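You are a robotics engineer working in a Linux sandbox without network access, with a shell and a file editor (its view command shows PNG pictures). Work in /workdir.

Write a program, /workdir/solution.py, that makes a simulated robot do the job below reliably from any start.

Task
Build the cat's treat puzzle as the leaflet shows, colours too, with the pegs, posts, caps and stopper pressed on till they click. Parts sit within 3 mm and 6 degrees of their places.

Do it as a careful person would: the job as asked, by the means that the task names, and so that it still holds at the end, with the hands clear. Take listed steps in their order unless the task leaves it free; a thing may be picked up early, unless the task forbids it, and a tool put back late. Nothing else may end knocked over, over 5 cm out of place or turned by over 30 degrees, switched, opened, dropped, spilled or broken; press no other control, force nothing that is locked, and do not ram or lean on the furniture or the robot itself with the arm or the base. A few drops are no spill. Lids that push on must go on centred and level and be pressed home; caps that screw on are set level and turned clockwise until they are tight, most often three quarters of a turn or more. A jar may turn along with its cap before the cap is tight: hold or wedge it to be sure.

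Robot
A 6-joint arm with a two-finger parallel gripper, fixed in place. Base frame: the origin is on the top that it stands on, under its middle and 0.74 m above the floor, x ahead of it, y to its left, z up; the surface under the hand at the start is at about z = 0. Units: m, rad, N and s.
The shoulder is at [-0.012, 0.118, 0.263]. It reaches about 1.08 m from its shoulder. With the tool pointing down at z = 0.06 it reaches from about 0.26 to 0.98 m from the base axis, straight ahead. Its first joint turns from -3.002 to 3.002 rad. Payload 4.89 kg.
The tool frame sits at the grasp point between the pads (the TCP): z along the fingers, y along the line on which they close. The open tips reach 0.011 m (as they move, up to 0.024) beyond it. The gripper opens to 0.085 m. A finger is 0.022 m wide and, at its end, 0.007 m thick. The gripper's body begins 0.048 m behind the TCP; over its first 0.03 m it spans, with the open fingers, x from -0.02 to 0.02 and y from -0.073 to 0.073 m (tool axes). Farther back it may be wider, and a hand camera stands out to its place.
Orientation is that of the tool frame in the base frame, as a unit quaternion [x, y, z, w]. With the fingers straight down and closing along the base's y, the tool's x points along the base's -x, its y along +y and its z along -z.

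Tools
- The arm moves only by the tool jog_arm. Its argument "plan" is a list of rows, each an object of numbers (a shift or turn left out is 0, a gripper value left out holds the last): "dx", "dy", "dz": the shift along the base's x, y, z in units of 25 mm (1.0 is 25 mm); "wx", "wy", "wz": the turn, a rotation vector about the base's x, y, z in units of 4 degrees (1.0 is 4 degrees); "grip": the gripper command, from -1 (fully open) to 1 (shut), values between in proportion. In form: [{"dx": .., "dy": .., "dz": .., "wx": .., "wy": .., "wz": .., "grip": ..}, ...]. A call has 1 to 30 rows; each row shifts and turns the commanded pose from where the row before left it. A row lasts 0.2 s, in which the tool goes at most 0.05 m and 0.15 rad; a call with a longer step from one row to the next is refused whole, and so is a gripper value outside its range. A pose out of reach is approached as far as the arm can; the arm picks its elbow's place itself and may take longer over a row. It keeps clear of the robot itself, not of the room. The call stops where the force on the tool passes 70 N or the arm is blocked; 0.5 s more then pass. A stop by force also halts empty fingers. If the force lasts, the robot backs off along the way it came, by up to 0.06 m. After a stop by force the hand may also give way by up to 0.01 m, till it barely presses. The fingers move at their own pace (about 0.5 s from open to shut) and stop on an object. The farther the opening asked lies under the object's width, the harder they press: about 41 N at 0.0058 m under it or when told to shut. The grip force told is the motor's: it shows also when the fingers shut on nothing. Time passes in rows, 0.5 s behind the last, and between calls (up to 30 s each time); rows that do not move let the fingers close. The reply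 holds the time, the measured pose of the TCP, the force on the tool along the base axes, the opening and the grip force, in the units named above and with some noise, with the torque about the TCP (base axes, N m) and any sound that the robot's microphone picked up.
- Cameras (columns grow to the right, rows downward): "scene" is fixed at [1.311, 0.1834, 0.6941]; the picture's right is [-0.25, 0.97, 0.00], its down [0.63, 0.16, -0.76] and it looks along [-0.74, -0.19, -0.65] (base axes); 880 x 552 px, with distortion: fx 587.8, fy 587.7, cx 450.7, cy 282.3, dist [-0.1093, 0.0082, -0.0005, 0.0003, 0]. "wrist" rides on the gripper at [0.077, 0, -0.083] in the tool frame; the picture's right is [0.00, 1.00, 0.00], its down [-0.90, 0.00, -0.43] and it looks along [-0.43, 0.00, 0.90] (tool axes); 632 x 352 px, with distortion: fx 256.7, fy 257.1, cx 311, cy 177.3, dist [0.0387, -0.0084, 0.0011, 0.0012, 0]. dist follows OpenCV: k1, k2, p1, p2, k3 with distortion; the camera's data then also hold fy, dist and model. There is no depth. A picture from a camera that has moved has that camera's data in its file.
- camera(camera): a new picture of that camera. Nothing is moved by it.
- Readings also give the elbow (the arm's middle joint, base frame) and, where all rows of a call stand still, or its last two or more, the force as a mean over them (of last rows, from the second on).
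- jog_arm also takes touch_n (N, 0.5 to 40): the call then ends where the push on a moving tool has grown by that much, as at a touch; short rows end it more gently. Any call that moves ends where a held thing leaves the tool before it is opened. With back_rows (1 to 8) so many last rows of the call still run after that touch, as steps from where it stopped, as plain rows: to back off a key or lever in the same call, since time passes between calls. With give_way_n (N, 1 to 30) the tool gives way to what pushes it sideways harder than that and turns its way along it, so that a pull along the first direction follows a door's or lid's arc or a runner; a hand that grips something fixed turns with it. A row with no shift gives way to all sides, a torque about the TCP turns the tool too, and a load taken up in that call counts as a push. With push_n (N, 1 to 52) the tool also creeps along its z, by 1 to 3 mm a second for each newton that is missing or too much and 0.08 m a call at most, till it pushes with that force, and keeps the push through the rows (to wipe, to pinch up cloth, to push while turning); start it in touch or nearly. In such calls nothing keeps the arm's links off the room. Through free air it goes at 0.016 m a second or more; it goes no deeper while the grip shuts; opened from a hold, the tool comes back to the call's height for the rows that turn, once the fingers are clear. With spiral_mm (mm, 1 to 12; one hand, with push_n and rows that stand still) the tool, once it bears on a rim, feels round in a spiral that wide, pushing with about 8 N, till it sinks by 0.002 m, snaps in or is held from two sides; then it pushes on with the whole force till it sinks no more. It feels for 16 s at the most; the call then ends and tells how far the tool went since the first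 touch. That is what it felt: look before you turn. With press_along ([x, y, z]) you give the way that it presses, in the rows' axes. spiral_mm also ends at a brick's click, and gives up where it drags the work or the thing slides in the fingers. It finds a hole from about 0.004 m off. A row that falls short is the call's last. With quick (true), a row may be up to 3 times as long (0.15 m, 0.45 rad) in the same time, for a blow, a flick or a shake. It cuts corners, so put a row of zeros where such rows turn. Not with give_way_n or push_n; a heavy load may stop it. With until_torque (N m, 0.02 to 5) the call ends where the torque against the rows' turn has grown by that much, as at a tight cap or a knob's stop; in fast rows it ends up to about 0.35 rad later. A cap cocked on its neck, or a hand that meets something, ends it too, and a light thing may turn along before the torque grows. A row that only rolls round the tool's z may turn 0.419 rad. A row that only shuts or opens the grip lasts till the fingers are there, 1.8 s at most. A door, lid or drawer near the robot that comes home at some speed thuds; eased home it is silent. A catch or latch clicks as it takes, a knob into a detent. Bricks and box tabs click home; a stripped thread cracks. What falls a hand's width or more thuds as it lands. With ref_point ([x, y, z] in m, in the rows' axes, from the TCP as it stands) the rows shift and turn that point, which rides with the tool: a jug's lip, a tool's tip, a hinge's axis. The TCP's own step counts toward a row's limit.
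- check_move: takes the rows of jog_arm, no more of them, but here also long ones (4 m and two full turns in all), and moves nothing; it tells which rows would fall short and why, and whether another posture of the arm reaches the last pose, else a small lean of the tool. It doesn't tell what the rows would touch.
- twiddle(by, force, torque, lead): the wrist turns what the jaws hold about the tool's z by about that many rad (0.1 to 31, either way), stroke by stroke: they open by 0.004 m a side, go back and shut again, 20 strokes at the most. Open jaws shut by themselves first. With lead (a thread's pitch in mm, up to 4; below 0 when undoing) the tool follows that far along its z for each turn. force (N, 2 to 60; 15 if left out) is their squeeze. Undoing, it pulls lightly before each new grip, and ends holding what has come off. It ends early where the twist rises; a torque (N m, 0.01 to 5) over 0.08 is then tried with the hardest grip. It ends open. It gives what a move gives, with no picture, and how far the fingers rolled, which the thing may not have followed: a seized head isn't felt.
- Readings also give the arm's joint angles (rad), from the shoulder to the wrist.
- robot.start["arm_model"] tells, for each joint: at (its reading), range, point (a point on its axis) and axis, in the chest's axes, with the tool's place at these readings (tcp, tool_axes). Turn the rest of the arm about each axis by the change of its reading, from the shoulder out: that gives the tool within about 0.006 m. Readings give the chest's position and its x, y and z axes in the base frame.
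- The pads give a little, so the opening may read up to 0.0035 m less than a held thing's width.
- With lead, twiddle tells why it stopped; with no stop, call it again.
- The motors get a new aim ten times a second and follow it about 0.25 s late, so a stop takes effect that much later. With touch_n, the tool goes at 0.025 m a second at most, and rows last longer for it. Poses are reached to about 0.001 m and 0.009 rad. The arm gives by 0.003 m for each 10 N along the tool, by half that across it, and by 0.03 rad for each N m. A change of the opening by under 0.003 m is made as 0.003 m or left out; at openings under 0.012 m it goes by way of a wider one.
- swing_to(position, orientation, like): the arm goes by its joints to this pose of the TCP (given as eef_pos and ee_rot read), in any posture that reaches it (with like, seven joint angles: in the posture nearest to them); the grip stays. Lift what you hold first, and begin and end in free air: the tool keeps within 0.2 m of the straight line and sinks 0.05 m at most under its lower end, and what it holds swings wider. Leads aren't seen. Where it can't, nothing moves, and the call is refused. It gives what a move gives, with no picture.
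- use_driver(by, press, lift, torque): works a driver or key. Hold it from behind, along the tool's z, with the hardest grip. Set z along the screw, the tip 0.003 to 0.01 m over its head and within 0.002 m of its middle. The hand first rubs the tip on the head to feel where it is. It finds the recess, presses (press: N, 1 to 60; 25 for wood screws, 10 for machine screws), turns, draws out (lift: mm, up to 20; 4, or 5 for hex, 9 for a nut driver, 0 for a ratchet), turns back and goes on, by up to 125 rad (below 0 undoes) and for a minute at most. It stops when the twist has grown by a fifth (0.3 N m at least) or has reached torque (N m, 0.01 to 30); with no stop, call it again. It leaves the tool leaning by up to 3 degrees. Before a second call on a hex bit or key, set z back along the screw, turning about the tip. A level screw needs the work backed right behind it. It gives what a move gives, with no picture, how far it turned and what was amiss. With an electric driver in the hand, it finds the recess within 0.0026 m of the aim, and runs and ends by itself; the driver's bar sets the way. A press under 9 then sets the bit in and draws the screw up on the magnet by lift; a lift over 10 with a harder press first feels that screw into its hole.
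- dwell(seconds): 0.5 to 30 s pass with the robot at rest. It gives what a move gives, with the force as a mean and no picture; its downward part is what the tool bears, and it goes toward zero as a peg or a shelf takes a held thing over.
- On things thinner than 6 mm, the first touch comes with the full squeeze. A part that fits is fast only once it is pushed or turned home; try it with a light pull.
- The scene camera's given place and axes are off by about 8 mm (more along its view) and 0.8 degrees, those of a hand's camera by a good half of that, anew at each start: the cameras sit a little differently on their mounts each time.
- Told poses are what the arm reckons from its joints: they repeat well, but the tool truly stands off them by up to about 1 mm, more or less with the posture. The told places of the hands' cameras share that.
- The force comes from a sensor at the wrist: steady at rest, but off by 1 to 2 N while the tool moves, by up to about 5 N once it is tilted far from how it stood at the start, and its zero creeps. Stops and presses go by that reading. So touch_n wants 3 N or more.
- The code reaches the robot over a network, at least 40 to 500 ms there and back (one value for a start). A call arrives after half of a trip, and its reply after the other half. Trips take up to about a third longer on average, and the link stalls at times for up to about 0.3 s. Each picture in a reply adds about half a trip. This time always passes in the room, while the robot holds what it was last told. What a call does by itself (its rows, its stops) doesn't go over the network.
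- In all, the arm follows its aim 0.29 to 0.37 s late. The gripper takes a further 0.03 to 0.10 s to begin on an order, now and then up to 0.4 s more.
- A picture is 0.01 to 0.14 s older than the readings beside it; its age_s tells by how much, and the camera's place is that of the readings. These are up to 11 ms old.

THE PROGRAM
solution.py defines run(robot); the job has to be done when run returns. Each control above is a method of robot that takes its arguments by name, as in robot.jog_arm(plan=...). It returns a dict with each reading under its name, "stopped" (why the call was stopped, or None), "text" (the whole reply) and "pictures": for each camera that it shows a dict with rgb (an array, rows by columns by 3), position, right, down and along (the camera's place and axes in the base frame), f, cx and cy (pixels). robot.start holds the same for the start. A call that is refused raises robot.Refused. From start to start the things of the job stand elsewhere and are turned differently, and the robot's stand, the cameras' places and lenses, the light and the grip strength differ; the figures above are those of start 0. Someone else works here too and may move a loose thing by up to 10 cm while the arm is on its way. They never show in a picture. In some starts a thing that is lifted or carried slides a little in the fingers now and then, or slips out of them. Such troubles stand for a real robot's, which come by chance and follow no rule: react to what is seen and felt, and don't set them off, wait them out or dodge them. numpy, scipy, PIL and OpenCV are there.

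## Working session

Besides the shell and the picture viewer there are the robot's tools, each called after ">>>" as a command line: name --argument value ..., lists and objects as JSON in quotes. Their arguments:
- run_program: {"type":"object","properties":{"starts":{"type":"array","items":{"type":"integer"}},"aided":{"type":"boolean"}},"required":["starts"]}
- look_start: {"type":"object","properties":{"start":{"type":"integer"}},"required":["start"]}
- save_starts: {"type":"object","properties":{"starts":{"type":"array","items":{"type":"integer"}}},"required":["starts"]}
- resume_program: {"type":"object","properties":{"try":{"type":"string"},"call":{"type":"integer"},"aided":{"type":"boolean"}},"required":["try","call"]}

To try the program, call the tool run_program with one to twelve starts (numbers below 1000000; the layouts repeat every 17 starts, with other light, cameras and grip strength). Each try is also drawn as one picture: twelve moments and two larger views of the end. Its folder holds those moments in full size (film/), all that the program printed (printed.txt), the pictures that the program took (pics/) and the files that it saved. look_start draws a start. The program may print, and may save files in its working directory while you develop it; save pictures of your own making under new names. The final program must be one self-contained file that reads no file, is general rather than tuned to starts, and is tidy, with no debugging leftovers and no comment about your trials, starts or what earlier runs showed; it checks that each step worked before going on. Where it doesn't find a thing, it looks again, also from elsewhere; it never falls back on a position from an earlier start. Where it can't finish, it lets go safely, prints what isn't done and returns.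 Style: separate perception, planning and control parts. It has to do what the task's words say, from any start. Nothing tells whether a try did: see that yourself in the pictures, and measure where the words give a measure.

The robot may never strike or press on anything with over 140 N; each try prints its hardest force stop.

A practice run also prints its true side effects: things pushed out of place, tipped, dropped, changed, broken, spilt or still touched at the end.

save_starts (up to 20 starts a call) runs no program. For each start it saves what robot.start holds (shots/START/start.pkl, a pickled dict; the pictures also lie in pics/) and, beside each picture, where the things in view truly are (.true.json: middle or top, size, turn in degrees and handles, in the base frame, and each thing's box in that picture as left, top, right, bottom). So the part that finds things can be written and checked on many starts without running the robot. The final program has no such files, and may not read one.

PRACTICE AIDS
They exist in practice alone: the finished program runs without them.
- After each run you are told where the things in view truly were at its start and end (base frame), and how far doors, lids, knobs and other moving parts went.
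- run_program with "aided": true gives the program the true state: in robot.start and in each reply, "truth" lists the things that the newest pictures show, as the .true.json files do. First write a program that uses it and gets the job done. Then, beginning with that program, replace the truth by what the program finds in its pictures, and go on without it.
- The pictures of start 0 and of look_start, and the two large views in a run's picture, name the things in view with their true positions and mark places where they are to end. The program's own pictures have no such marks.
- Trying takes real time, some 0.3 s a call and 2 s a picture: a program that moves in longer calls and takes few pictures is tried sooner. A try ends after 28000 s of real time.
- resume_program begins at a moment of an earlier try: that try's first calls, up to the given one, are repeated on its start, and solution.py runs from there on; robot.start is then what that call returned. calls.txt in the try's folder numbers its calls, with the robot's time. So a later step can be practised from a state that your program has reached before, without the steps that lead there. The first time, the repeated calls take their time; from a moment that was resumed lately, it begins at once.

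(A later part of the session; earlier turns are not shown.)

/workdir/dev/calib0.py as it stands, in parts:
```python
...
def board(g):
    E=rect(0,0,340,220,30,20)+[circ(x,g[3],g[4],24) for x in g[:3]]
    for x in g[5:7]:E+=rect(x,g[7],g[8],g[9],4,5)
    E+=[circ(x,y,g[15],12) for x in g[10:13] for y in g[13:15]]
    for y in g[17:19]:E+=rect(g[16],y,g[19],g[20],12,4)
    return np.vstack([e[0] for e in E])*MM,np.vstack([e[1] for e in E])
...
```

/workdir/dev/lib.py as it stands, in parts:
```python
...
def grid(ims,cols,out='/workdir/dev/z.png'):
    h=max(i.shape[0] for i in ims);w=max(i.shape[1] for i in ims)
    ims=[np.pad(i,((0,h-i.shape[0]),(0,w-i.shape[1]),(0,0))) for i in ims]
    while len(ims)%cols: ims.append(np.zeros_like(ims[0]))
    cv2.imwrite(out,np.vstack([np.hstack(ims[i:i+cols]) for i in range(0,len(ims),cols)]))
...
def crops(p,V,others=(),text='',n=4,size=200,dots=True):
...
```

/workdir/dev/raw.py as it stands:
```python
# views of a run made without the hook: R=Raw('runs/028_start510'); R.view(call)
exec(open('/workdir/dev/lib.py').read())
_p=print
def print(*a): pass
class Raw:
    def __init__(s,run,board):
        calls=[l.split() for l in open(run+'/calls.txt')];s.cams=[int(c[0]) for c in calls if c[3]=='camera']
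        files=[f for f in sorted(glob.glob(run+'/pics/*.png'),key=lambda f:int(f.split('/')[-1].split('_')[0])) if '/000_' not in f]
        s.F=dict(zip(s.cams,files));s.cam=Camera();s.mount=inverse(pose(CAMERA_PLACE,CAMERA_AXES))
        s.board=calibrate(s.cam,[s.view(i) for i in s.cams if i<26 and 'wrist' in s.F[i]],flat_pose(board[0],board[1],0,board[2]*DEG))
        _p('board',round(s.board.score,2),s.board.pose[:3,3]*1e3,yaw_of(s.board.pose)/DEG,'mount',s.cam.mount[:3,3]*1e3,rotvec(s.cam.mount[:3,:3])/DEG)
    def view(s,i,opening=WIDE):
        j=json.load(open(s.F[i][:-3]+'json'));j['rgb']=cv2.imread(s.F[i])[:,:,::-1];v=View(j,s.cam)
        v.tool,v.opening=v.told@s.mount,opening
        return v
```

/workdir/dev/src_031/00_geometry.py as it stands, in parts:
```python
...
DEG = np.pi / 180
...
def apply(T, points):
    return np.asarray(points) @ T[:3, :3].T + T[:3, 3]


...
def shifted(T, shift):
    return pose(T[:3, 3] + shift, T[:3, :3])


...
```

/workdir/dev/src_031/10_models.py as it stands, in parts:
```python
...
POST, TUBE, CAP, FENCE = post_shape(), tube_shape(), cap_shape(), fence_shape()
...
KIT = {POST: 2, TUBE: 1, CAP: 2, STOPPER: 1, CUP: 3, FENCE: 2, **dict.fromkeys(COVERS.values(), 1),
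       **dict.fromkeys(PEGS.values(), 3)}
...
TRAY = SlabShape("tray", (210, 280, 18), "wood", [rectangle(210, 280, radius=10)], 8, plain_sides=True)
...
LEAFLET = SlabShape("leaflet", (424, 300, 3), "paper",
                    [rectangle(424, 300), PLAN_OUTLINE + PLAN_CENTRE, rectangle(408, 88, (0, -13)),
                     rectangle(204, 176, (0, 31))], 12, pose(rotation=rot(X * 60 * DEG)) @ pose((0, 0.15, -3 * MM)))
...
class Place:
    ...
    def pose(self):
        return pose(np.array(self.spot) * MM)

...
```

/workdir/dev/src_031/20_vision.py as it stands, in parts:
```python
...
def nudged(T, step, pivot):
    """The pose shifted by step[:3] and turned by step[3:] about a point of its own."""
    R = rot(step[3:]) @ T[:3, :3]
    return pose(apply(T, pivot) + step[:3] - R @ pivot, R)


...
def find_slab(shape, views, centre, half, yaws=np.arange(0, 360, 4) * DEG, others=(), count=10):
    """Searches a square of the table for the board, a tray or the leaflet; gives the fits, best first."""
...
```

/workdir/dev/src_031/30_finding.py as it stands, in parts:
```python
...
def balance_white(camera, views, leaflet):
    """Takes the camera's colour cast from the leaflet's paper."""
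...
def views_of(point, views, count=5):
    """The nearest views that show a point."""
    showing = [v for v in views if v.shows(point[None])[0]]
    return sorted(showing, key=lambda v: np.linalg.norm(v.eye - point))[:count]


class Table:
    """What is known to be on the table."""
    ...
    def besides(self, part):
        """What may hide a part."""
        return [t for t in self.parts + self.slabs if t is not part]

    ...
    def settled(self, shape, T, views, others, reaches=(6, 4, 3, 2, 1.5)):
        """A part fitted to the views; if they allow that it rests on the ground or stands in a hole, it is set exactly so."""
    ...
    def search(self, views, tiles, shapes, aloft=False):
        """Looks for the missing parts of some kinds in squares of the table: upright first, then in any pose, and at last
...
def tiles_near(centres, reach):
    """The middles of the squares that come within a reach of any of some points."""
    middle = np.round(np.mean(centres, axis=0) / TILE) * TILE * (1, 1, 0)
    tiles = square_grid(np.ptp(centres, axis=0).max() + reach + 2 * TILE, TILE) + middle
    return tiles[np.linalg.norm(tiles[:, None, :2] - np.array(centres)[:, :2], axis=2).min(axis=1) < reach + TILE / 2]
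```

View /workdir/dev/z.png

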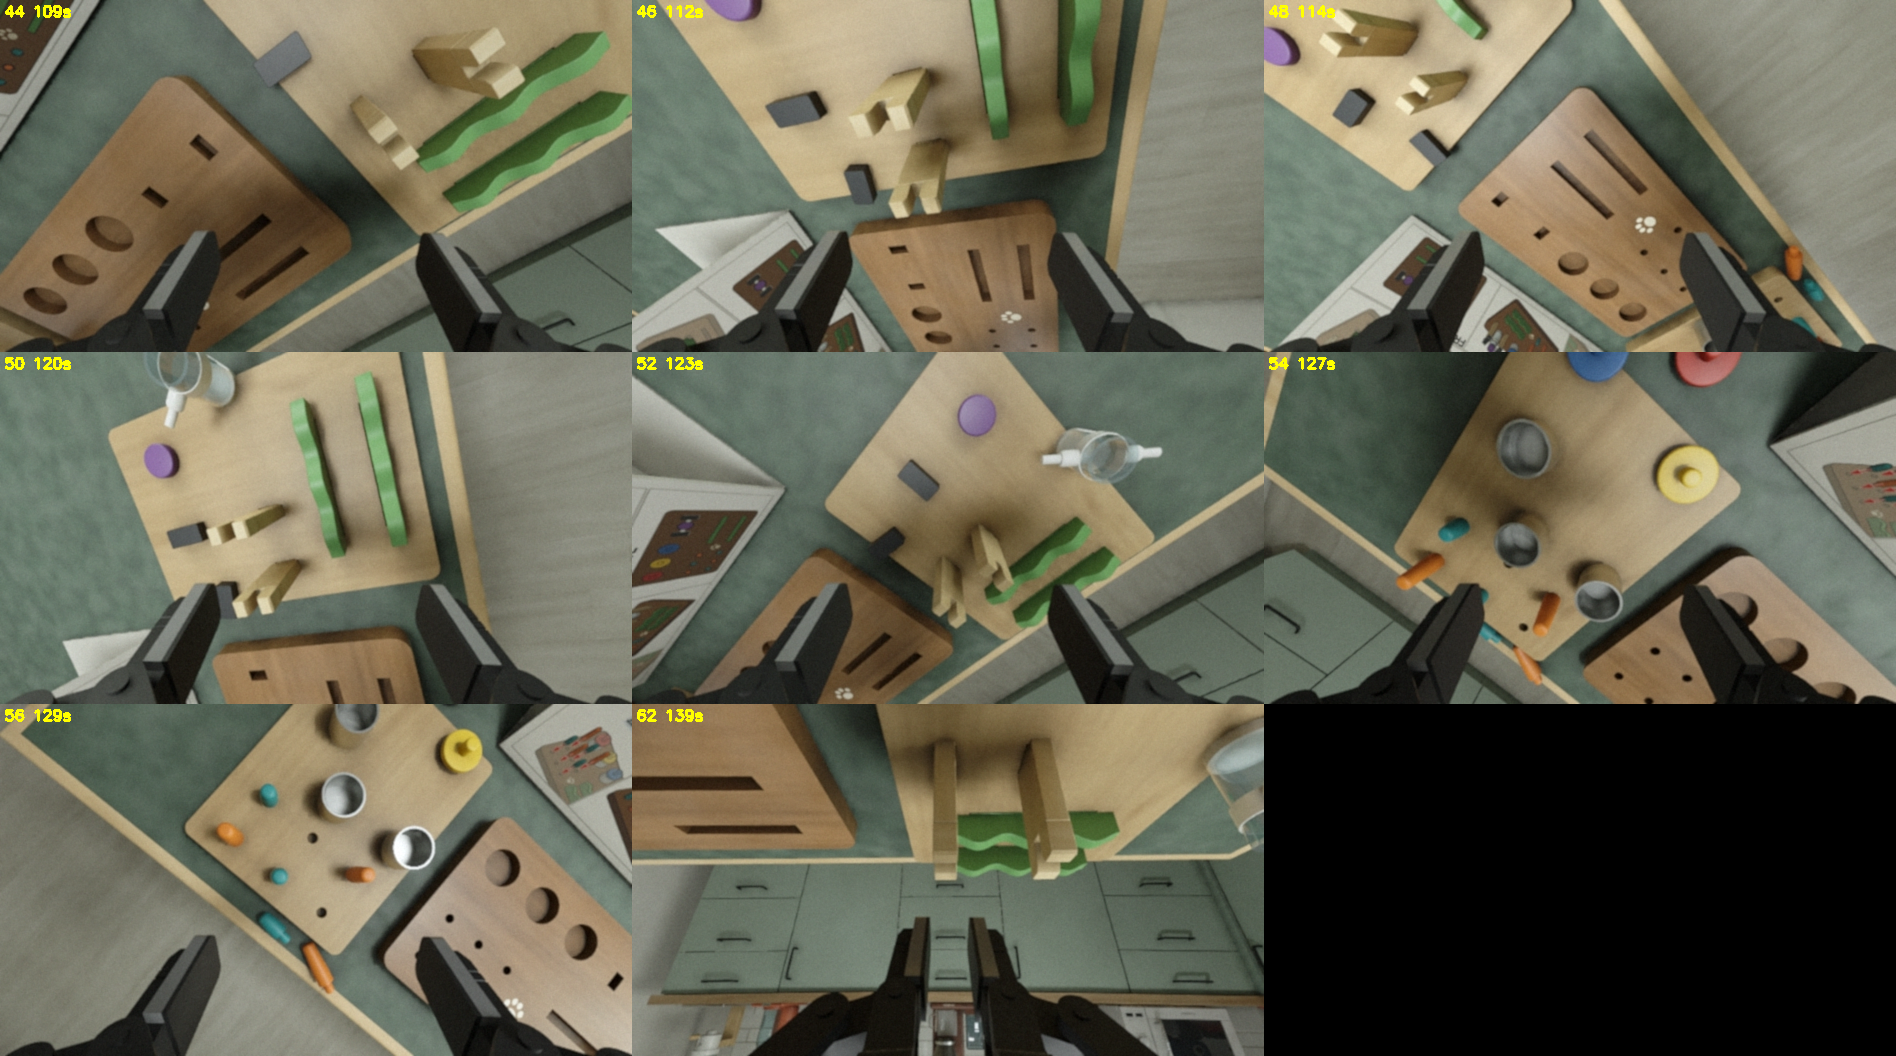

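```bash
cd /workdir && cat src/70_survey.py; cat dev/lib.py
```

```text
# ======================================================================================
# Control: looking for things, and keeping track of them
# ======================================================================================

HIGH = 0.49                     # a height of the wrist camera at which the hand clears everything on the table


class Surveyor:
    def __init__(self, pilot):
        self.pilot, self.hand, self.table = pilot, pilot.hand, pilot.table
        self.leaflet_in_scene = None
        self.vain_hunts = []                    # the kinds of part that were looked for everywhere, once for each time

    def survey(self):
        """Finds all things; gives the leaflet's steps."""
        hand = self.hand
        hand.follow([glide(hand.tool, shifted(hand.tool, Z * max(HIGH - 0.09 - hand.tool[2, 3], 0.01)))])
        high, near = self.retried(self.calibrate)
        steps = leaflet_steps(*self.read_leaflet())
        self.map_parts(high, near)
        return steps

    @staticmethod
    def retried(action, times=4):
        for _ in range(times - 1):
            try:
                return action()
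            except Setback as setback:
                print(f"{setback}; looking again")
        return action()

    def look_down(self, point, yaws=None):
        return self.pilot.look(eyes_near(np.r_[point[:2], HIGH]), square_grid(0.15, 0.15) + point * (1, 1, 0), yaws)

    def ring_views(self):
        spots = apply(self.table.board.pose, [(-0.3, -0.1, 0), (-0.3, 0.25, 0), (0.3, 0.25, 0), (0.3, -0.1, 0)])
        return [view for spot in spots for view in self.look_down(spot)]

    def board_guesses(self):
        if self.table.board:
            yield self.table.board.centre
        for guess in find_slab(BOARD, [self.hand.scene_view()], np.array([0.35, 0]), 0.8, count=12)[:3]:
            yield guess.centre
        for bearing in np.array([0, -40, 40, -80, 80, -110, 110]) * DEG:
            yield 0.6 * np.array([np.cos(bearing), np.sin(bearing), 0])

    def spot_board(self):
        """Finds the board from high above; gives that view."""
        for guess in self.board_guesses():
            for view in self.look_down(guess):
                best = find_slab(BOARD, [view], guess, 0.3)[0]
                print("   board", round(best.score, 2), best.pose[:3, 3] * 1e3, yaw_of(best.pose) / DEG)  # DEV
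                if best.score > (0.35 if self.table.seated else 0.45):
                    self.table.board = Thing(BOARD, levelled(best.pose))
                    return view
        raise Setback("the board was not found")

    def calibrate_on(self, views):
        board = calibrate(self.hand.wrist_camera, views, levelled(self.table.board.pose))
        self.table.board = board
        checks = [judged(BOARD, board.pose, [view], self.table.besides(board)) for view in views]
        print("   calibrated", round(board.score, 2), board.pose[:3, 3] * 1e3, self.hand.wrist_camera.mount[:3, 3] / MM, np.array([c.score for c in checks]))  # DEV
        if len(views) < 3 or any(check.score < 0.4 and check.seen > 150 for check in checks):
            raise Setback("the views of the board disagree")

    def calibrate(self):
        """Finds the board, the leaflet and how the wrist camera sits; gives the high and the near views."""
        hand, table = self.hand, self.table
        hand.wrist_camera = Camera()
        high = [self.spot_board()]
        yaw, way = lean_and_yaw(hand.tool[:3, :3])[1], np.sign(hand.arm.solve([hand.tool])[1][0, 5])
        turns = yaw + way * np.array([75, 150, 225]) * DEG
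        for turn in turns:
            high += self.look_down(table.board.centre + rot(Z * turn) @ (-0.08, 0, 0), turn + np.array([0, -0.4, 0.4]))
        self.calibrate_on(high)
        if not table.leaflet:
            self.find_leaflet(high)
        near = []
        for (x, y, z), turn in zip(((-0.12, -0.03, 0.215), (0, -0.07, 0.24), (0.12, -0.03, 0.215)), turns[::-1] - 0.5 * way):
            points = apply(table.board.pose, square_grid(0.06, 0.06) + (x * 0.6, 0, 0.02))
            near += self.pilot.look(eyes_near(apply(table.board.pose, (x, y, z))), points, turn + np.array([0, -0.4, 0.4]))
        self.calibrate_on(high + near)
        return high, near

    def leaflet_guesses(self, views):
        board = self.table.board
        guesses = find_slab(LEAFLET, [self.hand.scene_view()], board.centre, 0.45, others=[board])[:2]
        guesses += find_slab(LEAFLET, views, board.centre, 0.45, others=[board])[:2] if views else []
        yield from sorted(guesses, key=lambda guess: -guess.score)
        yield from find_slab(LEAFLET, views + self.ring_views(), board.centre, 0.55, others=[board])[:4]

    def face_leaflet(self, guess):
        """Fits the leaflet to a view of its face; gives that view, or None if it does not show the leaflet."""
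        for view in self.pilot.look(eyes_near(apply(guess, (0, -0.2, HIGH))), apply(guess, LEAFLET.surface[::260])):
            best = self.leaflet_near(guess, view, 0.09, 12)
            print("   leaflet", 0, round(best.score, 2), best.pose[:3, 3] * 1e3, yaw_of(best.pose) / DEG)  # DEV
            if best.score > 0.45:
                self.table.leaflet = best
                return view
        return None

    def find_leaflet(self, views):
        for guess in self.leaflet_guesses(views):
            view = self.face_leaflet(guess.pose)
            if view:
                self.leaflet_in_scene = self.leaflet_near(self.table.leaflet.pose, self.hand.scene_view(), 0.06, 28)
                balance_white(view.camera, [view], self.table.leaflet)
                return
        raise Setback("the leaflet was not found")

    @staticmethod
    def leaflet_near(guess, view, reach, degrees):
        yaws = yaw_of(guess) + np.arange(-degrees, degrees + 1, 4) * DEG
        return find_slab(LEAFLET, [view], guess[:3, 3], reach, yaws, count=4)[0]

    def watch_leaflet(self):
        """Finds the leaflet anew if the fixed camera shows that it has moved."""
        scene, before = self.hand.scene_view(), self.leaflet_in_scene
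        here = fit(LEAFLET, before.pose, [scene], stiffness((3, 3, 1), (0.2, 0.2, 1)))
        if here.score < 0.45:
            now = self.leaflet_near(before.pose, scene, 0.13, 28)
            if now.score > max(here.score + 0.15, 0.45) and gap(now.pose, before.pose)[0] > 0.012:
                print("   leaflet moved", round(here.score, 2), round(now.score, 2), (now.pose - before.pose)[:3, 3] * 1e3)  # DEV
                self.table.leaflet.pose = levelled(now.pose @ inverse(before.pose) @ self.table.leaflet.pose)
                self.leaflet_in_scene = now
                self.face_leaflet(self.table.leaflet.pose)

    def read_leaflet(self):
        for distance, aside, lift in ((0.17, 0, 0.7), (0.2, -0.4, 1.2), (0.2, 0.4, 1.2), (0.26, 0, 0.4), (0.15, 0, 1.5)):
            plan = plan_pose(self.table.leaflet)
            eye = plan[:3, 3] + distance * unit(plan[:3, 2] + aside * plan[:3, 0] + lift * Z)
            for view in self.pilot.look(eyes_near(eye), apply(plan, square_grid(0.05, 0.05))):
                colours = read_plan(view, self.table.leaflet)
                print("   plan", colours)  # DEV
                if colours:
                    return colours
            self.find_leaflet([])
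        raise Setback("the leaflet could not be read")

    def tray_guesses(self, views):
        yaws = np.arange(0, 180, 4) * DEG
        for extra in (lambda: [], self.ring_views):
            views = views + extra()
            for first, last in ((0, 1), (0, 1), (1, 3)):
                yield from find_slab(TRAY, views, self.table.board.centre, 0.5, yaws, self.table.slabs)[first:last]

    def map_parts(self, high, near):
        """Finds the trays, and the loose parts on and beside them."""
        table, views = self.table, list(near)
        table.trays, table.loose = [], []
        for guess in self.tray_guesses(high):
            if any(np.linalg.norm(guess.centre - tray.centre) < 0.15 for tray in table.trays):
                continue
            over = self.pilot.look_over(guess.pose)
            if over:
                tray = find_slab(TRAY, over, guess.centre, 0.06, yaw_of(guess.pose) + np.arange(-8, 9, 4) * DEG, count=4)[0]
                print("   tray", round(guess.score, 2), round(tray.score, 2), to_local(table.board.pose, tray.pose[:3, 3]) * 1e3, len(over))  # DEV
                views += over
                table.trays += [tray] * (tray.score > 0.4)
            if len(table.trays) == 2:
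                break
        high.clear()
        centres = [apply(slab.pose, (x, y, 0))
                   for slab in (table.board, *table.trays) for x in (-0.07, 0.07) for y in (-0.08, 0.08)]
        table.search(views, tiles_near(centres, 0.15), list(KIT))
        print("   parts", [(t.shape.name, round(t.score, 2), round(t.tilt / DEG)) for t in table.loose if t.score < 0.6 or t.tilt > 0.1], "missing", [s.name for s in KIT if table.missing(s)])  # DEV

    def resurvey(self):
        """Finds the board, the trays and the loose parts anew."""
        high = [self.spot_board()]
        for side in (-0.15, 0.15):
            high += self.look_down(apply(self.table.board.pose, (side, 0, 0)))
        self.track(self.table.board, high)
        self.map_parts(high, [])

    def track(self, slab, views, others=()):
        """Fits the board or a tray to new views; tells whether it is still about where it was."""
        others, before = self.table.besides(slab) + list(others), levelled(slab.pose)
        prior = stiffness((1.5, 1.5, 0.15), (0.03, 0.03, 0.6))
        now = fit(slab.shape, before, views, prior, others, (7, 5, 3, 2, 1.5))
        print("      track", slab.shape.name, round(now.score, 2), round(now.seen), (now.pose - slab.pose)[:3, 3] * 1e3, round(wrap(yaw_of(now.pose) - yaw_of(slab.pose)) / DEG, 2))  # DEV
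        if now.score < 0.5 and now.seen > 30:
            for view in views:
                view.disregard([], [])
            turned, shifts = [before @ flat_pose(0, 0, 0, turn * DEG) for turn in range(-8, 9)], square_grid(0.03, 0.002)
            guesses = peaks(sweep(slab.shape, turned, shifts, views, 2.5), turned, shifts, 4, 0.004)
            far = max((fit(slab.shape, T, views, prior, others) for _, T in guesses), key=lambda t: t.evidence)
            print("      wide track", round(far.score, 2), round(far.seen), (far.pose - slab.pose)[:3, 3] * 1e3, round(wrap(yaw_of(far.pose) - yaw_of(slab.pose)) / DEG, 2))  # DEV
            if far.score > max(now.score + 0.15, 0.5):
                for part in [t for t in self.table.loose if slab.bears(t)]:
                    part.pose = far.pose @ inverse(before) @ part.pose
                now = far
        if now.score > 0.4:
            slab.pose = now.pose
        return now.score > 0.35 or now.seen < 60

    def refresh(self, views, point, target=None):
        """Fits what lies round a point to new views, and drops the parts that are gone from there; gives their kinds."""
        table, gone = self.table, []
        for slab in (table.board, *table.trays):
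            if slab.distance(point[None])[0] < 0.06 and not self.track(slab, views):
                print(f"the {slab.shape.name} has moved")
                self.resurvey()
                raise Setback("things have been moved")
        for part in [t for t in table.loose if np.linalg.norm(t.centre - point) < 0.1]:
            showing = views_of(part.centre, views)
            if len(showing) < 2 and part is not target:
                continue
            now = table.refined(part.shape, part.pose, showing, table.besides(part))
            if part is target or now.score < 0.5: print("      refit", part.shape.name, round(now.score, 2), round(now.seen), (now.centre - part.centre) * 1e3, "tilt", round(now.tilt / DEG, 1))  # DEV
            if now.score > (LIKELY if part is target else SURE):
                part.pose, part.score = now.pose, now.score
            elif part is target or now.score < LOST and now.seen > 80:
                table.lose(part)
                gone.append(part.shape)
        return gone

    def examine(self, part):
        """Looks closely at a part and round it; gives the views, or None if it is not there."""
        table = self.table
        views = self.pilot.look_round(part.centre, 2 if part.tilt < 5 * DEG else 3, table.besides(part))
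        gone = self.refresh(views, part.centre, part)
        known = list(table.loose)
        if gone:
            table.search(views, tiles_near([part.centre], 0.1), gone)
        for found in [t for t in table.loose if t not in known and t.shape is part.shape]:
            if part not in table.loose and found.score > SURE and np.linalg.norm(found.centre - part.centre) < 0.03:
                part.pose, part.score = found.pose, found.score
                table.loose[table.loose.index(found)] = part
        return views if part in table.loose else None

    def hunt(self, shape):
        """Looks for a missing part: first where one was lost and round the trays, then farther and farther away."""
        table = self.table
        if self.vain_hunts.count(shape) > 1:
            return False
        origin = table.last_seen.get(shape, table.board.centre) * (1, 1, 0)
        around = [spot for spot in apply(levelled(table.board.pose), lattice((-0.55, -0.3, 0), (0.55, 0.3, 0), 0.26))
                  if 0.2 < np.linalg.norm(spot[:2] - self.hand.arm.shoulder[:2]) < 1.0
                  and table.leaflet.distance(spot[None])[0] > 0.03 and np.linalg.norm(spot - origin) > 0.03]
        likely = np.array([origin] + [tray.centre for tray in table.trays])
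        around.sort(key=lambda spot: np.linalg.norm(likely - spot, axis=1).min() + 0.3 * np.linalg.norm(spot - origin))
        for spot in [origin] + around:
            known = list(table.loose)
            views = self.pilot.look_over(flat_pose(*spot, yaw_of(table.board.pose) + len(self.vain_hunts) * np.pi / 4))
            self.refresh(views, spot)
            table.search(views, tiles_near([spot], 0.15), [shape], aloft=True)
            print("   hunt", shape.name, spot, [(round(t.score, 2), t.centre * 1e3, round(t.tilt / DEG)) for t in table.loose if t not in known])  # DEV
            for attempt in range(4):
                found = [t for t in table.loose if t.shape is shape and t not in known]
                if found and (attempt == 3 or self.examine(found[0])):
                    return True
        self.vain_hunts.append(shape)
        return False

    def find_spots(self, point):
        """Free spots on the trays, those on the nearer tray first."""
        spots = []
        for tray in sorted(self.table.trays, key=lambda tray: np.linalg.norm(tray.centre - point)):
            views = self.pilot.look_over(tray.pose, ((0, -1), (0, 1))) if len(spots) < 2 else []
            spots += free_spots(self.table, tray, views) if views else []
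        return spots
import glob,pickle,json,sys,time,os
for _f in sorted(glob.glob('/workdir/src/*.py')): exec(compile(open(_f).read(),_f,'exec'))
np.set_printoptions(suppress=True,linewidth=160,precision=2)
def draw(view,things,k=1,others=()):
    im=cv2.resize(view.rgb[:,:,::-1],None,fx=k,fy=k,interpolation=cv2.INTER_CUBIC)
    for t in things:
        P,tg,w=t.shape.visible_edges(to_local(t.pose,view.eye));P,uv,n=projected(view,t.pose,P,tg)
        if not len(P): continue
        ok=view.unhidden(P,[o for o in others if o is not t])
        for q,ww in zip(uv[ok],w[ok]): cv2.circle(im,(int((q[0]+.5)*k),int((q[1]+.5)*k)),0 if k<2 else 1,(255,0,255) if ww==1 else (255,255,0),-1)
    return im
def grid(ims,cols,out='/workdir/dev/z.png'):
    h=max(i.shape[0] for i in ims);w=max(i.shape[1] for i in ims)
    ims=[np.pad(i,((0,h-i.shape[0]),(0,w-i.shape[1]),(0,0))) for i in ims]
    while len(ims)%cols: ims.append(np.zeros_like(ims[0]))
    cv2.imwrite(out,np.vstack([np.hstack(ims[i:i+cols]) for i in range(0,len(ims),cols)]))
def label(im,s):
    im=np.ascontiguousarray(im);cv2.putText(im,str(s),(3,13),0,0.45,(0,0,0),3);cv2.putText(im,str(s),(3,13),0,0.45,(255,255,255),1);return im
def truth(s): return json.load(open(f'/workdir/shots/{s%17}/pics/000_scene.true.json'))['things']
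def load_log(path):
    out=[]
    for p in sorted(glob.glob(path+'/log*.pkl')) if os.path.isdir(path) else [path]:
        with open(p,'rb') as f:
            while True:
                try: out.append(pickle.load(f))
                except Exception: break
    return out
def decoded(reply):
    return {**reply,'pictures':{c:{**p,'rgb':cv2.imdecode(p['rgb'],1)} for c,p in reply['pictures'].items()}}
class EndOfLog(BaseException): pass
class Replay:
    class Refused(Exception): pass
    def __init__(s,path,until=None): s.log=load_log(path)[:until]; s.start=decoded(s.log[0][2]); s.count=0
    def __getattr__(s,name):
        def call(**a):
            s.count+=1
            if s.count>=len(s.log) or s.log[s.count][0]!=name: raise EndOfLog(f'{s.count} {name}')
            r=s.log[s.count][2]
            if isinstance(r,str): raise s.Refused(r)
            return decoded(r)
        return call
def rundir(n): return glob.glob(f'/workdir/runs/{int(n):03d}_*')[0]
NAMES={'treat cup':CUP,'red cup cover':COVERS['red'],'yellow cup cover':COVERS['yellow'],'blue cup cover':COVERS['blue'],'wavy fence':FENCE,'treat tube':TUBE,'tall peg':PEGS['orange'],'short peg':PEGS['teal'],'forked post':POST,'tube stopper':STOPPER,'post cap':CAP}
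def log_views(L,cam,which='wrist'):
    out=[];r0=L[0][2]
    for i,(n,a,r) in enumerate(L):
        if isinstance(r,str): continue
        if 'eef_pos' in r: r0=r
        if n=='camera' and which in r['pictures']:
            T=pose(r0['eef_pos'],Rotation.from_quat(r0['ee_rot']).as_matrix())
            v=View(decoded(r)['pictures'][which],cam,*((T,round(r0['width'],4)) if which=='wrist' else ()));v.call=i;v.truth=r.get('truth');out.append(v)
    return out
def merged_truth(L):
    out=[]
    for n,a,r in L:
        for t in (r.get('truth') or []) if isinstance(r,dict) else []:
            if not any(o['name']==t['name'] and np.linalg.norm(np.subtract(o['centre'],t['centre']))<.004 for o in out): out.append(t)
    return out
def load_set(run):
    L=load_log(run);cam=Camera();cam.mount,P=pickle.load(open(run+'/set.pkl','rb'));cam.calibrated=True
    return log_views(L,cam),[Thing(s,p) for s,p in zip((BOARD,LEAFLET,TRAY,TRAY),P)],[t for t in merged_truth(L) if t['name'] in NAMES]
def crops(p,V,others=(),text='',n=4,size=200,dots=True):
    out=[]
    for v in views_of(p.centre,V,n):
        c=v.project(p.centre);h=max(p.shape.radius*1.4,.03)*v.K[0,0]/to_local(v.pose,p.centre)[2];k=size/2/h
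        M=np.array([[k,0,size/2-k*c[0]],[0,k,size/2-k*c[1]]]);im=cv2.warpAffine(v.rgb[:,:,::-1].copy(),M,(size,size),flags=cv2.INTER_CUBIC)
        P,tg,w=p.shape.visible_edges(to_local(p.pose,v.eye));P,uv,_=projected(v,p.pose,P,tg);ok=v.unhidden(P,others)
        for q,ww in zip(uv[ok]@M[:,:2].T+M[:,2],w[ok]):
            if dots: cv2.circle(im,(int(round(q[0])),int(round(q[1]))),1,(255,0,255) if ww==1 else (255,255,0),-1)
        out.append(im)
    out+=[np.zeros((size,size,3),np.uint8)]*(n-len(out));out[0]=label(out[0],text);return out
```

```bash
cd /workdir && cat src/30_finding.py
```

```text
# ======================================================================================
# Perception: the leaflet, and finding the parts
# ======================================================================================

def balance_white(camera, views, leaflet):
    """Takes the camera's colour cast from the leaflet's paper."""
    points = apply(leaflet.pose @ LEAFLET.frame, square_grid(0.14, 0.01) * (1.4, 1, 1))
    pixels = np.concatenate([sample(v.rgb, v.project(points)[None])[0][v.shows(points)] for v in views]).astype(float)
    pixels = pixels[pixels.max(axis=1) < 250]
    if len(pixels) > 100:
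        paper = pixels[pixels.sum(axis=1) >= np.percentile(pixels.sum(axis=1), 60)]
        camera.gains = np.clip(np.median(paper.mean(axis=1, keepdims=True) / paper, axis=0), 0.8, 1.25).astype(np.float32)
        for view in views:
            view.cache.clear()


def plan_pose(leaflet):
    return leaflet.pose @ LEAFLET.frame @ pose(np.r_[PLAN_CENTRE, 3] * MM)


def read_plan(view, leaflet):
    """The colours that the leaflet's plan shows at the wells and at the peg holes; None if they are not clear."""
    guess = plan_pose(leaflet)
    shifts = square_grid(0.03, 0.002) @ guess[:3, :3].T
    prior = stiffness((10, 10, 3), (1, 2, 1), guess[:3, :3])
    guesses = peaks(sweep(PLAN, [guess], shifts, [view], 2.0), [guess], shifts, 4, 0.005)
    plan = max((fit(PLAN, T, [view], prior) for _, T in guesses), key=lambda thing: thing.score)

    def colours_at(places, radius, colours):
        patches = [apply(plan.pose, square_grid(radius, radius / 2) + np.r_[place, 0] * PLAN_SCALE * MM) for place in places]
        likeness = np.array([[sample(view.hue(c), view.project(p)[None])[0].mean() * view.shows(p).all() for c in colours]
                             for p in patches])
        return [colours[k] for k in likeness.argmax(axis=1)], likeness.max(axis=1).min()

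    covers, cover_clarity = colours_at(WELLS, 4 * MM, list(COVERS))
    pegs, peg_clarity = colours_at(PEG_HOLES, MM, list(PEGS))
    counts_agree = sorted(covers) == sorted(COVERS) and all(pegs.count(c) == KIT[shape] for c, shape in PEGS.items())
    return (covers, pegs) if plan.score > 0.5 and counts_agree and min(cover_clarity, peg_clarity) > 0.15 else None


TILE, STEP = 0.08, 0.004
SURE, LIKELY, LOST = 0.55, 0.42, 0.3        # scores at which a part is taken at once, taken at all, given up
SUNK = {POST: 14 * MM, FENCE: 12 * MM, STOPPER: 7 * MM, **dict.fromkeys(PEGS.values(), 12 * MM)}   # in a tray's holes


@functools.lru_cache(maxsize=None)
def attitudes(shape, stage):
    """Poses of a part with its middle over the origin and its lowest point at z = 0: upright, lying or any other."""
    tilts = ((0,), (90, 180), (25, 50, 70, 135) if shape.is_round else (25, 55, 135))[stage]
    rolls = (0,) if shape.is_round or stage == 0 else (0, 90) if stage == 1 else (0, 45, 90, 135)
    count = 2 * int(np.ceil(np.pi * shape.radius / 0.008))
    poses = []
    for tilt, roll in itertools.product(tilts, rolls):
        for k in range(count if tilt % 180 else 0 if roll else 1 if shape.is_round else count // 2):
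            R = rot(Z * 2 * np.pi * k / count) @ rot(Y * tilt * DEG) @ rot(Z * roll * DEG)
            poses.append(pose(np.r_[-(R @ shape.centre)[:2], -shape.lowest(R)], R))
    return poses


def overlap(a, b, share=0.06):
    """Whether two parts take up the same room, with more than a share of their skins."""
    apart = np.linalg.norm(a.centre - b.centre)
    return apart < 0.012 or apart < a.shape.radius + b.shape.radius and any(
        (one.distance(apply(other.pose, other.shape.skin)) < -1.2 * MM).mean() > share
        or one.distance(other.centre[None])[0] < 0 for one, other in ((a, b), (b, a)))


def shows_way_up(part):
    """Pictures tell which way up a part is, but for a cap on its side: its pocket is then black on black."""
    return part.shape is not CAP or abs(part.pose[2, 2]) > 0.7


def views_of(point, views, count=5):
    """The nearest views that show a point."""
    showing = [v for v in views if v.shows(point[None])[0]]
    return sorted(showing, key=lambda v: np.linalg.norm(v.eye - point))[:count]


class Table:
    """What is known to be on the table."""

    def __init__(self):
        self.board = self.leaflet = None
        self.trays, self.loose = [], []
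        self.seated = []                    # the places that are filled
        self.last_seen = {}                 # kind of part -> where one was lost
        self.laid = []                      # the poses in which parts were put down with their way up known

    @property
    def slabs(self):
        return [t for t in (self.board, self.leaflet, *self.trays) if t]

    @property
    def parts(self):
        return self.loose + [self.home(place) for place in self.seated]

    def besides(self, part):
        """What may hide a part."""
        return [t for t in self.parts + self.slabs if t is not part]

    def missing(self, shape):
        return KIT[shape] - sum(t.shape is shape for t in self.parts)

    def lose(self, part):
        if part in self.loose:
            self.loose.remove(part)
        self.last_seen[part.shape] = part.centre

    def home(self, place):
        return Thing(place.shape, self.board.pose @ place.pose)

    def knows_attitude(self, part):
        """That of a cap is sure only if it lies flat, or as it was put down."""
        return part.shape is not CAP or abs(part.pose[2, 2]) > 0.998 \
            or any(np.less(gap(part.pose, T), (0.015, 12 * DEG)).all() for T in self.laid)

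    def in_the_way(self, place):
        """The loose parts that would hinder a part's being lowered into a place."""
        way = np.concatenate([apply(self.home(place).pose, place.shape.skin) + Z * rise for rise in (0.008, 0.02, 0.035)])
        return [t for t in self.loose if t.distance(way).min() < 1.5 * MM]

    def ground(self, points):
        """Height of the table, tray or board under each point."""
        height = np.zeros(len(points))
        for slab in (self.board, *self.trays):
            inside = (np.abs(to_local(slab.pose, points)[:, :2]) < slab.shape.high[:2]).all(axis=1)
            height[inside] = slab.pose[2, 3] + slab.shape.high[2]
        return height

    def settled(self, shape, T, views, others, reaches=(6, 4, 3, 2, 1.5)):
        """A part fitted to the views; if they allow that it rests on the ground or stands in a hole, it is set exactly so."""
        part = fit(shape, T, views, LOOSE, others, reaches)
        up = part.pose[2, :3]
        rest = shape.nearest_rest(up)
        R = part.pose[:3, :3] @ swing(rest, up)
        level = pose(part.centre - R @ shape.centre, R)
        sunk = np.array([0, SUNK.get(shape, 0) * (rest[2] > 0.9)])
        drop = min(level[2, 3] + shape.lowest(R) - self.ground(part.centre[None])[0] + sunk, key=abs)
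        if abs(drop) > 6 * MM or angle_between(up, rest) > (45 if shape is CAP else 15) * DEG:
            return part
        prior = stiffness((10, 10, 0.15), (0.05, 0.05, 20))
        resting = fit(shape, shifted(level, -drop * Z), views, prior, others, (4, 3, 2, 1.5))
        is_close = abs(drop) < 2 * MM and angle_between(up, rest) < 4 * DEG
        return resting if is_close or resting.score > part.score - 0.06 else part

    def refined(self, shape, T, views, others):
        """The best fit of a part near a pose, or turned over from it."""
        part = self.settled(shape, T, views, others)
        if shape not in (CUP, CAP) or part.score < LOST:
            return part
        turns = ([X * np.pi] if shows_way_up(part) else []) + ([Y * np.pi / 2, Y * -np.pi / 2] if shape is CAP else [])
        starts = [nudged(part.pose, np.r_[0, 0, 0, part.pose[:3, :3] @ turn], shape.centre) for turn in turns]
        fits = [part] + [self.settled(shape, start, views, others, (3, 2, 1.5)) for start in starts]
        return max(fits, key=lambda t: t.evidence * (1 - 0.03 * t.tilt))

    def rests(self, part):
        """Whether a part is borne by something or stands in a hole, and is not just the leaflet's print or shadow."""
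        skin, (along, behind, _) = apply(part.pose, part.shape.skin), to_local(self.leaflet.pose, part.centre)
        above = (skin[:, 2] - self.ground(skin)).min()
        borne = above < 4 * MM or any(t.distance(skin).min() < 4 * MM for t in self.parts if t is not part)
        under_leaflet = abs(along) < LEAFLET.high[0] and 0.6 * part.centre[2] < behind < 0.22
        off_leaflet = self.leaflet.distance(skin).min() > (-3 * MM if part.score > SURE else 5 * MM)
        return borne and skin[:, 2].min() > -4 * MM and off_leaflet and not under_leaflet

    def witnesses(self, part, views, least):
        """How many views bear out some share of a part's outline; in a single view, chance lines can mimic it."""
        return sum(outline_share(part, view, self.besides(part)) > least for view in views_of(part.centre, views))

    def _guesses(self, shape, stage, views, tiles):
        guesses = []
        for tile in tiles:
            near = views_of(tile + 0.03 * Z, views, 4)
            if len(near) < 2:
                continue
            shifts = square_grid(TILE / 2, STEP)
            shifts[:, 2] = self.ground(shifts + tile)
            pixels = [v.project(shifts + tile + np.array([0.005, 0.015, 0.03])[:, None, None] * Z) for v in near]
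            keep = np.mean([sample(v.activity, uv) for v, uv in zip(near, pixels)], axis=0).max(axis=0) > 0.5
            if shape.colour:
                tint = np.mean([sample(v.tint(shape.colour), uv) for v, uv in zip(near, pixels)], axis=0).max(axis=0)
                keep &= ndimage.maximum_filter(tint.reshape(round(np.sqrt(len(tint))), -1), 5).ravel() > 0.4
            shifts = shifts[keep]
            drops = ((0, SUNK.get(shape, 0)), (0,), (0, 9 * MM, 18 * MM))[stage]
            shifts = np.unique(np.concatenate([shifts - drop * Z for drop in drops]), axis=0)
            shifts = shifts[shifts[:, 2] > -2 * MM]
            if len(shifts):
                poses = [shifted(T, tile) for T in attitudes(shape, stage)]
                guesses += peaks(sweep(shape, poses, shifts, near, 2.5), poses, shifts, 2 + 2 * stage, 0.012)
        return sorted(guesses, key=lambda guess: -guess[0])

    def _perches(self, shape, views, tiles):
        """Guesses for a part that lies on other parts or leans on them or on the leaflet."""
        turns = [T[:3, :3] for stage in range(3) for T in attitudes(shape, stage)]
        poses, guesses = [pose(-R @ shape.centre, R) for R in turns], []
        for tile in tiles:
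            shifts = lattice(tile - (TILE / 2, TILE / 2, 0), tile + (TILE / 2, TILE / 2, 0.125), max(STEP, shape.radius / 8))
            room = np.min([t.distance(shifts) for t in self.parts + [self.leaflet]], axis=0)
            shifts = shifts[(room > 2 * MM) & (room < 0.7 * shape.radius) & (shifts[:, 2] > self.ground(shifts) + 8 * MM)]
            near = views_of(tile + 0.06 * Z, views, 4)
            if shape.colour and len(near) > 1 and len(shifts):
                tints = [sample(v.tint(shape.colour), v.project(shifts)[None], outside=1)[0] for v in near]
                shifts = shifts[np.mean(tints, axis=0) > 0.5]
            if len(near) > 1 and len(shifts):
                best = peaks(sweep(shape, poses, shifts, near, 2.5), poses, shifts, 8, 0.006)
                guesses += [(score - 0.03 * rank, T) for rank, (score, T) in enumerate(best)]
        return sorted(guesses, key=lambda guess: -guess[0])

    def search(self, views, tiles, shapes, aloft=False):
        """Looks for the missing parts of some kinds in squares of the table: upright first, then in any pose, and at last
        perhaps on top of other things."""
        candidates = []
        for stage, least in enumerate((SURE,) * (2 + aloft) + (LIKELY,)):
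            wanted, parts = [s for s in shapes if self.missing(s) > 0], self.parts
            bodies = [apply(t.pose, t.shape.skin) for t in parts] + [apply(self.leaflet.pose, LEAFLET.surface[::20])]
            for view in views if wanted else ():
                view.disregard(bodies * (stage < 3) + [corners(*box) for box in STAND], [self.board, *self.trays])
            for shape in wanted:
                guesses = self._guesses(shape, stage, views, tiles) if stage < 3 else self._perches(shape, views, tiles)
                share = 0.06 if stage < 3 else 0.25
                free = (T for _, T in guesses if not any(overlap(Thing(shape, T), t, share) for t in parts))
                for T in itertools.islice(free, 3 * self.missing(shape) + (3, 7, 11, 30)[stage]):
                    candidates.append(self.refined(shape, T, views_of(apply(T, shape.centre), views), self.besides(None)))
            self._admit(candidates, lambda part: part.score > least and self.witnesses(part, views, 0.38) > 1)
        self._admit(candidates, lambda part: part.score > SURE and self.witnesses(part, views, 0.5) > 0)

    def _admit(self, candidates, is_credible):
        for part in sorted(candidates, key=lambda t: -t.evidence):
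            if self.missing(part.shape) > 0 and is_credible(part) and self.rests(part) \
                    and not any(overlap(part, t) for t in self.parts):
                self.loose.append(part)


def levelled(T):
    return flat_pose(T[0, 3], T[1, 3], 0, yaw_of(T))


def fit_load(load, view):
    """The part between the pads (a Thing in the tool frame) as a view shows it, also if it has slid or swung.

    One view does not tell how far off the part is, so a slide is taken to go downward as far as the view allows."""
    shape, start, line = load.shape, view.tool @ load.pose, view.tool[:3, 1]
    across, down = unit(np.cross(line, apply(start, shape.centre) - view.eye)), line * line[2] - Z
    slide = unit(across + 6 * down * (down @ across))
    axes = np.c_[slide, line, np.cross(slide, line)]
    pivot = to_local(start, apply(view.tool, Z * (tip_reach(view.opening) - 6 * MM)))
    shifts = np.outer(np.arange(-20, 21) * MM, slide)

    def best_of(turns, prior):
        poses = [nudged(start, np.r_[0, 0, 0, line * turn * DEG], pivot) for turn in turns]
        guesses = [start] + [T for _, T in peaks(sweep(shape, poses, shifts, [view], 2.5), poses, shifts, 3, 0.003)]
        return max((fit(shape, T, [view], prior, shaded=True) for T in guesses),
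                   key=lambda t: t.score - 8 * np.linalg.norm(t.centre - apply(start, shape.centre)))

    slid = best_of([0], stiffness((2, 0.15, 0.15), (0.1, 0.4, 0.1), axes))
    swung = best_of(range(-40, 41, 4), stiffness((2, 0.15, 0.15), (0.1, 5, 0.1), axes))
    print("      load", round(slid.score, 2), to_local(view.tool, slid.centre) * 1e3 - load.centre * 1e3, "| swung", round(swung.score, 2), to_local(view.tool, swung.centre) * 1e3 - load.centre * 1e3, round(rotvec(swung.pose[:3, :3] @ start[:3, :3].T) @ line / DEG, 1), round(slid.seen))  # DEV
    best = swung if swung.score > 1.35 * slid.score + 0.1 else slid
    return Thing(shape, inverse(view.tool) @ best.pose, best.score)


def free_spots(table, tray, views, count=3):
    """Spots on a tray that look plain and have room round them, the best first."""
    for view in views:
        view.disregard([], [table.board, *table.trays])
    spots = apply(tray.pose, lattice(TRAY.high * (-1, -1, 1) + (0.045, 0.045, 0), TRAY.high - (0.045, 0.045, 0), 0.01))
    around = spots[:, None] + square_grid(0.014, 0.014)
    busy = np.mean([sample(v.activity, v.project(around), outside=UNSEEN).mean(axis=1) for v in views], axis=0)
    room = np.min([t.distance(spots + 0.02 * Z) for t in table.parts] + [np.full(len(spots), 0.1)], axis=0)
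    cost, chosen = busy + ramp(room, 0.1, 0.03), []
    for k in np.argsort(cost):
        if room[k] > 0.035 and all(np.linalg.norm(spots[k] - spot) > 0.05 for spot in chosen):
            chosen.append(spots[k])
    return chosen[:count]


def tiles_near(centres, reach):
    """The middles of the squares that come within a reach of any of some points."""
    middle = np.round(np.mean(centres, axis=0) / TILE) * TILE * (1, 1, 0)
    tiles = square_grid(np.ptp(centres, axis=0).max() + reach + 2 * TILE, TILE) + middle
    return tiles[np.linalg.norm(tiles[:, None, :2] - np.array(centres)[:, :2], axis=2).min(axis=1) < reach + TILE / 2]
```

```bash
cd /workdir && export OMP_NUM_THREADS=1 && cat > dev/t_post.py <<'EOF'
exec(open('/workdir/dev/raw.py').read())
R=Raw('runs/031_start603',(0.435,-0.477,0))
T=Table();T.board=R.board
high=[R.view(i) for i in (4,6,8,10)]
T.leaflet=find_slab(LEAFLET,[R.view(13)],R.board.centre,0.5,others=[R.board])[0]
balance_white(R.cam,[R.view(13)],T.leaflet)
for over,c in (((24,26,28,30),(0.79,-0.52,0)),((32,35,38,41),(0.13,-0.47,0))):
    V=[R.view(i) for i in over]
    T.trays.append(find_slab(TRAY,V,np.array(c),0.12,np.arange(0,180,4)*DEG,count=4)[0])
_p([ (round(t.score,2),t.centre) for t in T.slabs])
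V=[R.view(i) for i in (16,18,20,24,26,28,30,32,35,38,41)]
centres=[apply(s.pose,(x,y,0)) for s in (T.board,*T.trays) for x in (-.07,.07) for y in (-.08,.08)]
T.search(V,tiles_near(centres,.15),list(KIT))
for t in T.loose: _p(t.shape.name,round(t.score,2),round(t.evidence),round(t.tilt/DEG),t.centre*1e3)
for p in [t for t in T.loose if t.shape is POST]:
  for W in (views_of(p.centre,V),[R.view(i) for i in (44,46,48)]):
    for turn in (0,np.pi):
        s=nudged(p.pose,np.r_[0,0,0,p.pose[:3,:3]@X*turn],POST.centre)
        f=T.settled(POST,s,W,T.besides(p));_p('  ',round(f.tilt/DEG),round(f.score,2),round(f.evidence),f.centre*1e3)
EOF
python dev/t_post.py; grep -n "POST" src/10_models.py; grep -n "def nearest_rest" -B2 -A8 src/10_models.py
```

```text
board 0.9 [ 435.28 -477.36    0.21] -0.10995118134710195 mount [-2.42 -2.33  7.16] [-0.57 -0.17 -0.44]
[(0.9, array([ 0.44, -0.48,  0.01])), (0.49, array([ 0.43, -0.23,  0.13])), (0.78, array([ 0.76, -0.49,  0.01])), (0.79, array([ 0.12, -0.48,  0.01]))]
tube 0.62 423 0 [ 860.49 -483.21   49.77]
cup 0.75 361 0 [ 203.62 -480.14   34.94]
fence 0.81 265 0 [ 760.26 -548.27   25.78]
cup 0.63 208 0 [ 118.48 -489.32   34.9 ]
cup 0.61 200 0 [  76.46 -422.1    34.88]
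yellow cover 0.73 199 0 [ 182.58 -356.92   30.79]
post 0.63 196 0 [ 745.11 -491.06   48.92]
fence 0.82 186 0 [ 760.42 -598.33   25.83]
cap 0.86 149 0 [ 745.24 -400.96   24.63]
cap 0.8 148 0 [ 669.18 -419.87   24.74]
red cover 0.69 135 0 [ 131.35 -288.91   12.86]
tall peg 0.85 134 0 [  62.67 -587.63   36.01]
tall peg 0.8 121 0 [ 182.74 -533.21   36.01]
blue cover 0.73 118 0 [  70.35 -336.93   30.86]
stopper 0.81 104 0 [ 820.34 -401.03   19.46]
short peg 0.85 102 0 [  62.54 -533.47   26.02]
short peg 0.81 62 0 [ 122.6  -587.64   26.06]
tall peg 0.78 97 93 [ 223.07 -636.27    8.72]
short peg 0.7 38 90 [ 156.62 -633.58    9.08]
post 0.52 152 180 [ 689.95 -490.86   62.99]
   0 0.63 196 [ 745.11 -491.05   48.91]
   179 0.48 94 [ 745.21 -491.08   48.4 ]
   0 0.5 95 [ 745.17 -490.66   49.03]
   180 0.41 41 [ 745.41 -490.72   47.98]
   180 0.52 153 [ 689.95 -490.86   62.99]
   0 0.48 129 [ 689.96 -490.72   62.99]
   180 0.48 83 [ 690.07 -490.86   62.99]
   0 0.43 61 [ 690.08 -490.92   63.01]
354:POST, TUBE, CAP, FENCE = post_shape(), tube_shape(), cap_shape(), fence_shape()
362:KIT = {POST: 2, TUBE: 1, CAP: 2, STOPPER: 1, CUP: 3, FENCE: 2, **dict.fromkeys(COVERS.values(), 1),
407:    posts = [Place(POST, (*xy, 8), 14, True) for xy in MORTISES]
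247-        return (self.skin @ rotation[2]).min()
248-
249:    def nearest_rest(self, up):
250-        """Of the part's own directions that point up when it rests on a level face, the one nearest to a given one."""
251-        if self.is_round:
252-            ups = [unit(up * (1, 1, 0) + 1e-9 * X) * np.sin(tilt * DEG) + Z * np.cos(tilt * DEG) for tilt in self.rests]
253-        else:
254-            ups = [X, Y, Z, -X, -Y, -Z]
255-        return max(ups, key=up.dot)
256-
257-
```

```bash
cd /workdir && export OMP_NUM_THREADS=1 && cat >> dev/t_post.py <<'EOF'
p=[t for t in T.loose if t.shape is POST and t.tilt>1][0]
s=shifted(nudged(p.pose,np.r_[0,0,0,p.pose[:3,:3]@X*np.pi],POST.centre),-0.014*Z)
ims=[]
for W in (views_of(p.centre,V),[R.view(i) for i in (44,46,48)]):
    f=T.settled(POST,s,W,T.besides(p));_p('sunk',round(f.tilt/DEG),round(f.score,2),round(f.evidence),f.centre*1e3)
    g=T.settled(POST,p.pose,W,T.besides(p));_p('flip',round(g.tilt/DEG),round(g.score,2),round(g.evidence),g.centre*1e3)
    ims+=crops(f,W,T.besides(p),'sunk',4,300)+crops(g,W,T.besides(p),'flip',4,300)
grid(ims,4)
EOF
python dev/t_post.py | tail -4; grep -n "def evidence" -B2 -A5 src/*.py; grep -n "def post_shape" -A22 src/10_models.py; grep -h "take post" runs/02[1-9]*/trace.txt | awk '{print $5}' | sort -n | uniq -c;  grep -h "take " runs/02[1-9]*/trace.txt | sed -E 's/.*take (.*) tilt ([0-9]+).*/\1 \2/' | sort | uniq -c | awk '$NF>3'
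```

```text
sunk 0 0.64 208 [ 690.01 -490.88   48.95]
flip 180 0.52 153 [ 689.95 -490.86   62.99]
sunk 0 0.61 130 [ 690.16 -490.93   49.  ]
flip 180 0.48 83 [ 690.07 -490.86   62.99]
318:def post_shape():
319-    outline = [(-10, 0), (10, 0), (10, 14), (15, 14), (15, 90), (4.5, 90), (4.5, 72), (-4.5, 72), (-4.5, 90), (-15, 90),
320-               (-15, 14), (-10, 14)]
321-    pinches = [Pinch(X, 12, (0, -15, 45), (0, 15, 74)), Pinch(Y, 30, (-6, 0, 45), (6, 0, 85), 1.0)]
322-    return PartShape("post", (12, 30, 90), None, [Prism(outline, -6, 6, ACROSS_X)], pinches,
323-                     tilted(Y, 0, 90) + tilted(X, 90), crease=0.7)
324-
325-
326-def tube_shape():
327-    axle = [(0, 15), (6, 15), (6, 28), (3.5, 28), (3.5, 41), (0, 41)]
328-    solids = [Lathe([(0, 0), (16, 0), (16, 8), (0, 8)]), Lathe([(13, 40), (16.2, 40), (16.2, 52), (13, 52)])]
329-    solids += [Lathe(axle, flat_pose(0, 0, 46 * MM, turn) @ ACROSS_X) for turn in (0, np.pi)]
330-    wall = Lathe([(13, 8), (16, 8), (16, 64), (13, 64)])
331-    pinches = [Pinch(Y, 32.4, (0, 0, 38), (0, 0, 63)), Pinch(X, 32.4, (0, 0, 2), (0, 0, 34), 2.0),
332-               Pinch(X, 32.4, (0, 0, 54), (0, 0, 63), 2.0)]
333-    put_downs = tilted(X, 0, 90) + tilted(X, 15, extra=1) + tilted(Y, 15, extra=1)
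334-    return PartShape("tube", (82, 33, 64), "white", solids, pinches, put_downs, clear=[wall], crease=0.7, clarity=0.8)
335-
336-
337-def cap_shape():
338-    outline = [(9.25, 17.25), (8.25, 18.25), (-8.25, 18.25), (-9.25, 17.25)]
339-    block = Prism(outline + [(-x, -y) for x, y in outline], 0, 12.6, pocket=Prism(rectangle(12.6, 30.6), -9, 10))
340-    pinches = [Pinch(Y, 37, (-9.5, 0, 0), (9.5, 0, 13)), Pinch(X, 19, (0, -18.5, 0), (0, 18.5, 13), 1.5)]
     86 0
      1 88
      1 blue cover 43
      2 blue cover 45
      3 blue cover 51
      1 cap 13
      2 cap 180
      1 cap 23
      1 cap 27
      2 cap 52
      1 cap 55
      1 cap 68
      1 cap 72
      1 cap 76
      1 cap 78
      1 cap 79
      1 cap 80
      2 cap 84
      2 cap 85
     21 cap 90
      1 cap 94
      1 cup 165
      1 cup 169
      3 cup 32
      1 cup 40
      1 cup 70
      3 cup 90
      1 post 88
      1 short peg 4
      2 short peg 68
      1 short peg 72
      1 short peg 73
     90 short peg 90
      1 stopper 5
     58 tall peg 93
      1 yellow cover 137
      1 yellow cover 180
```

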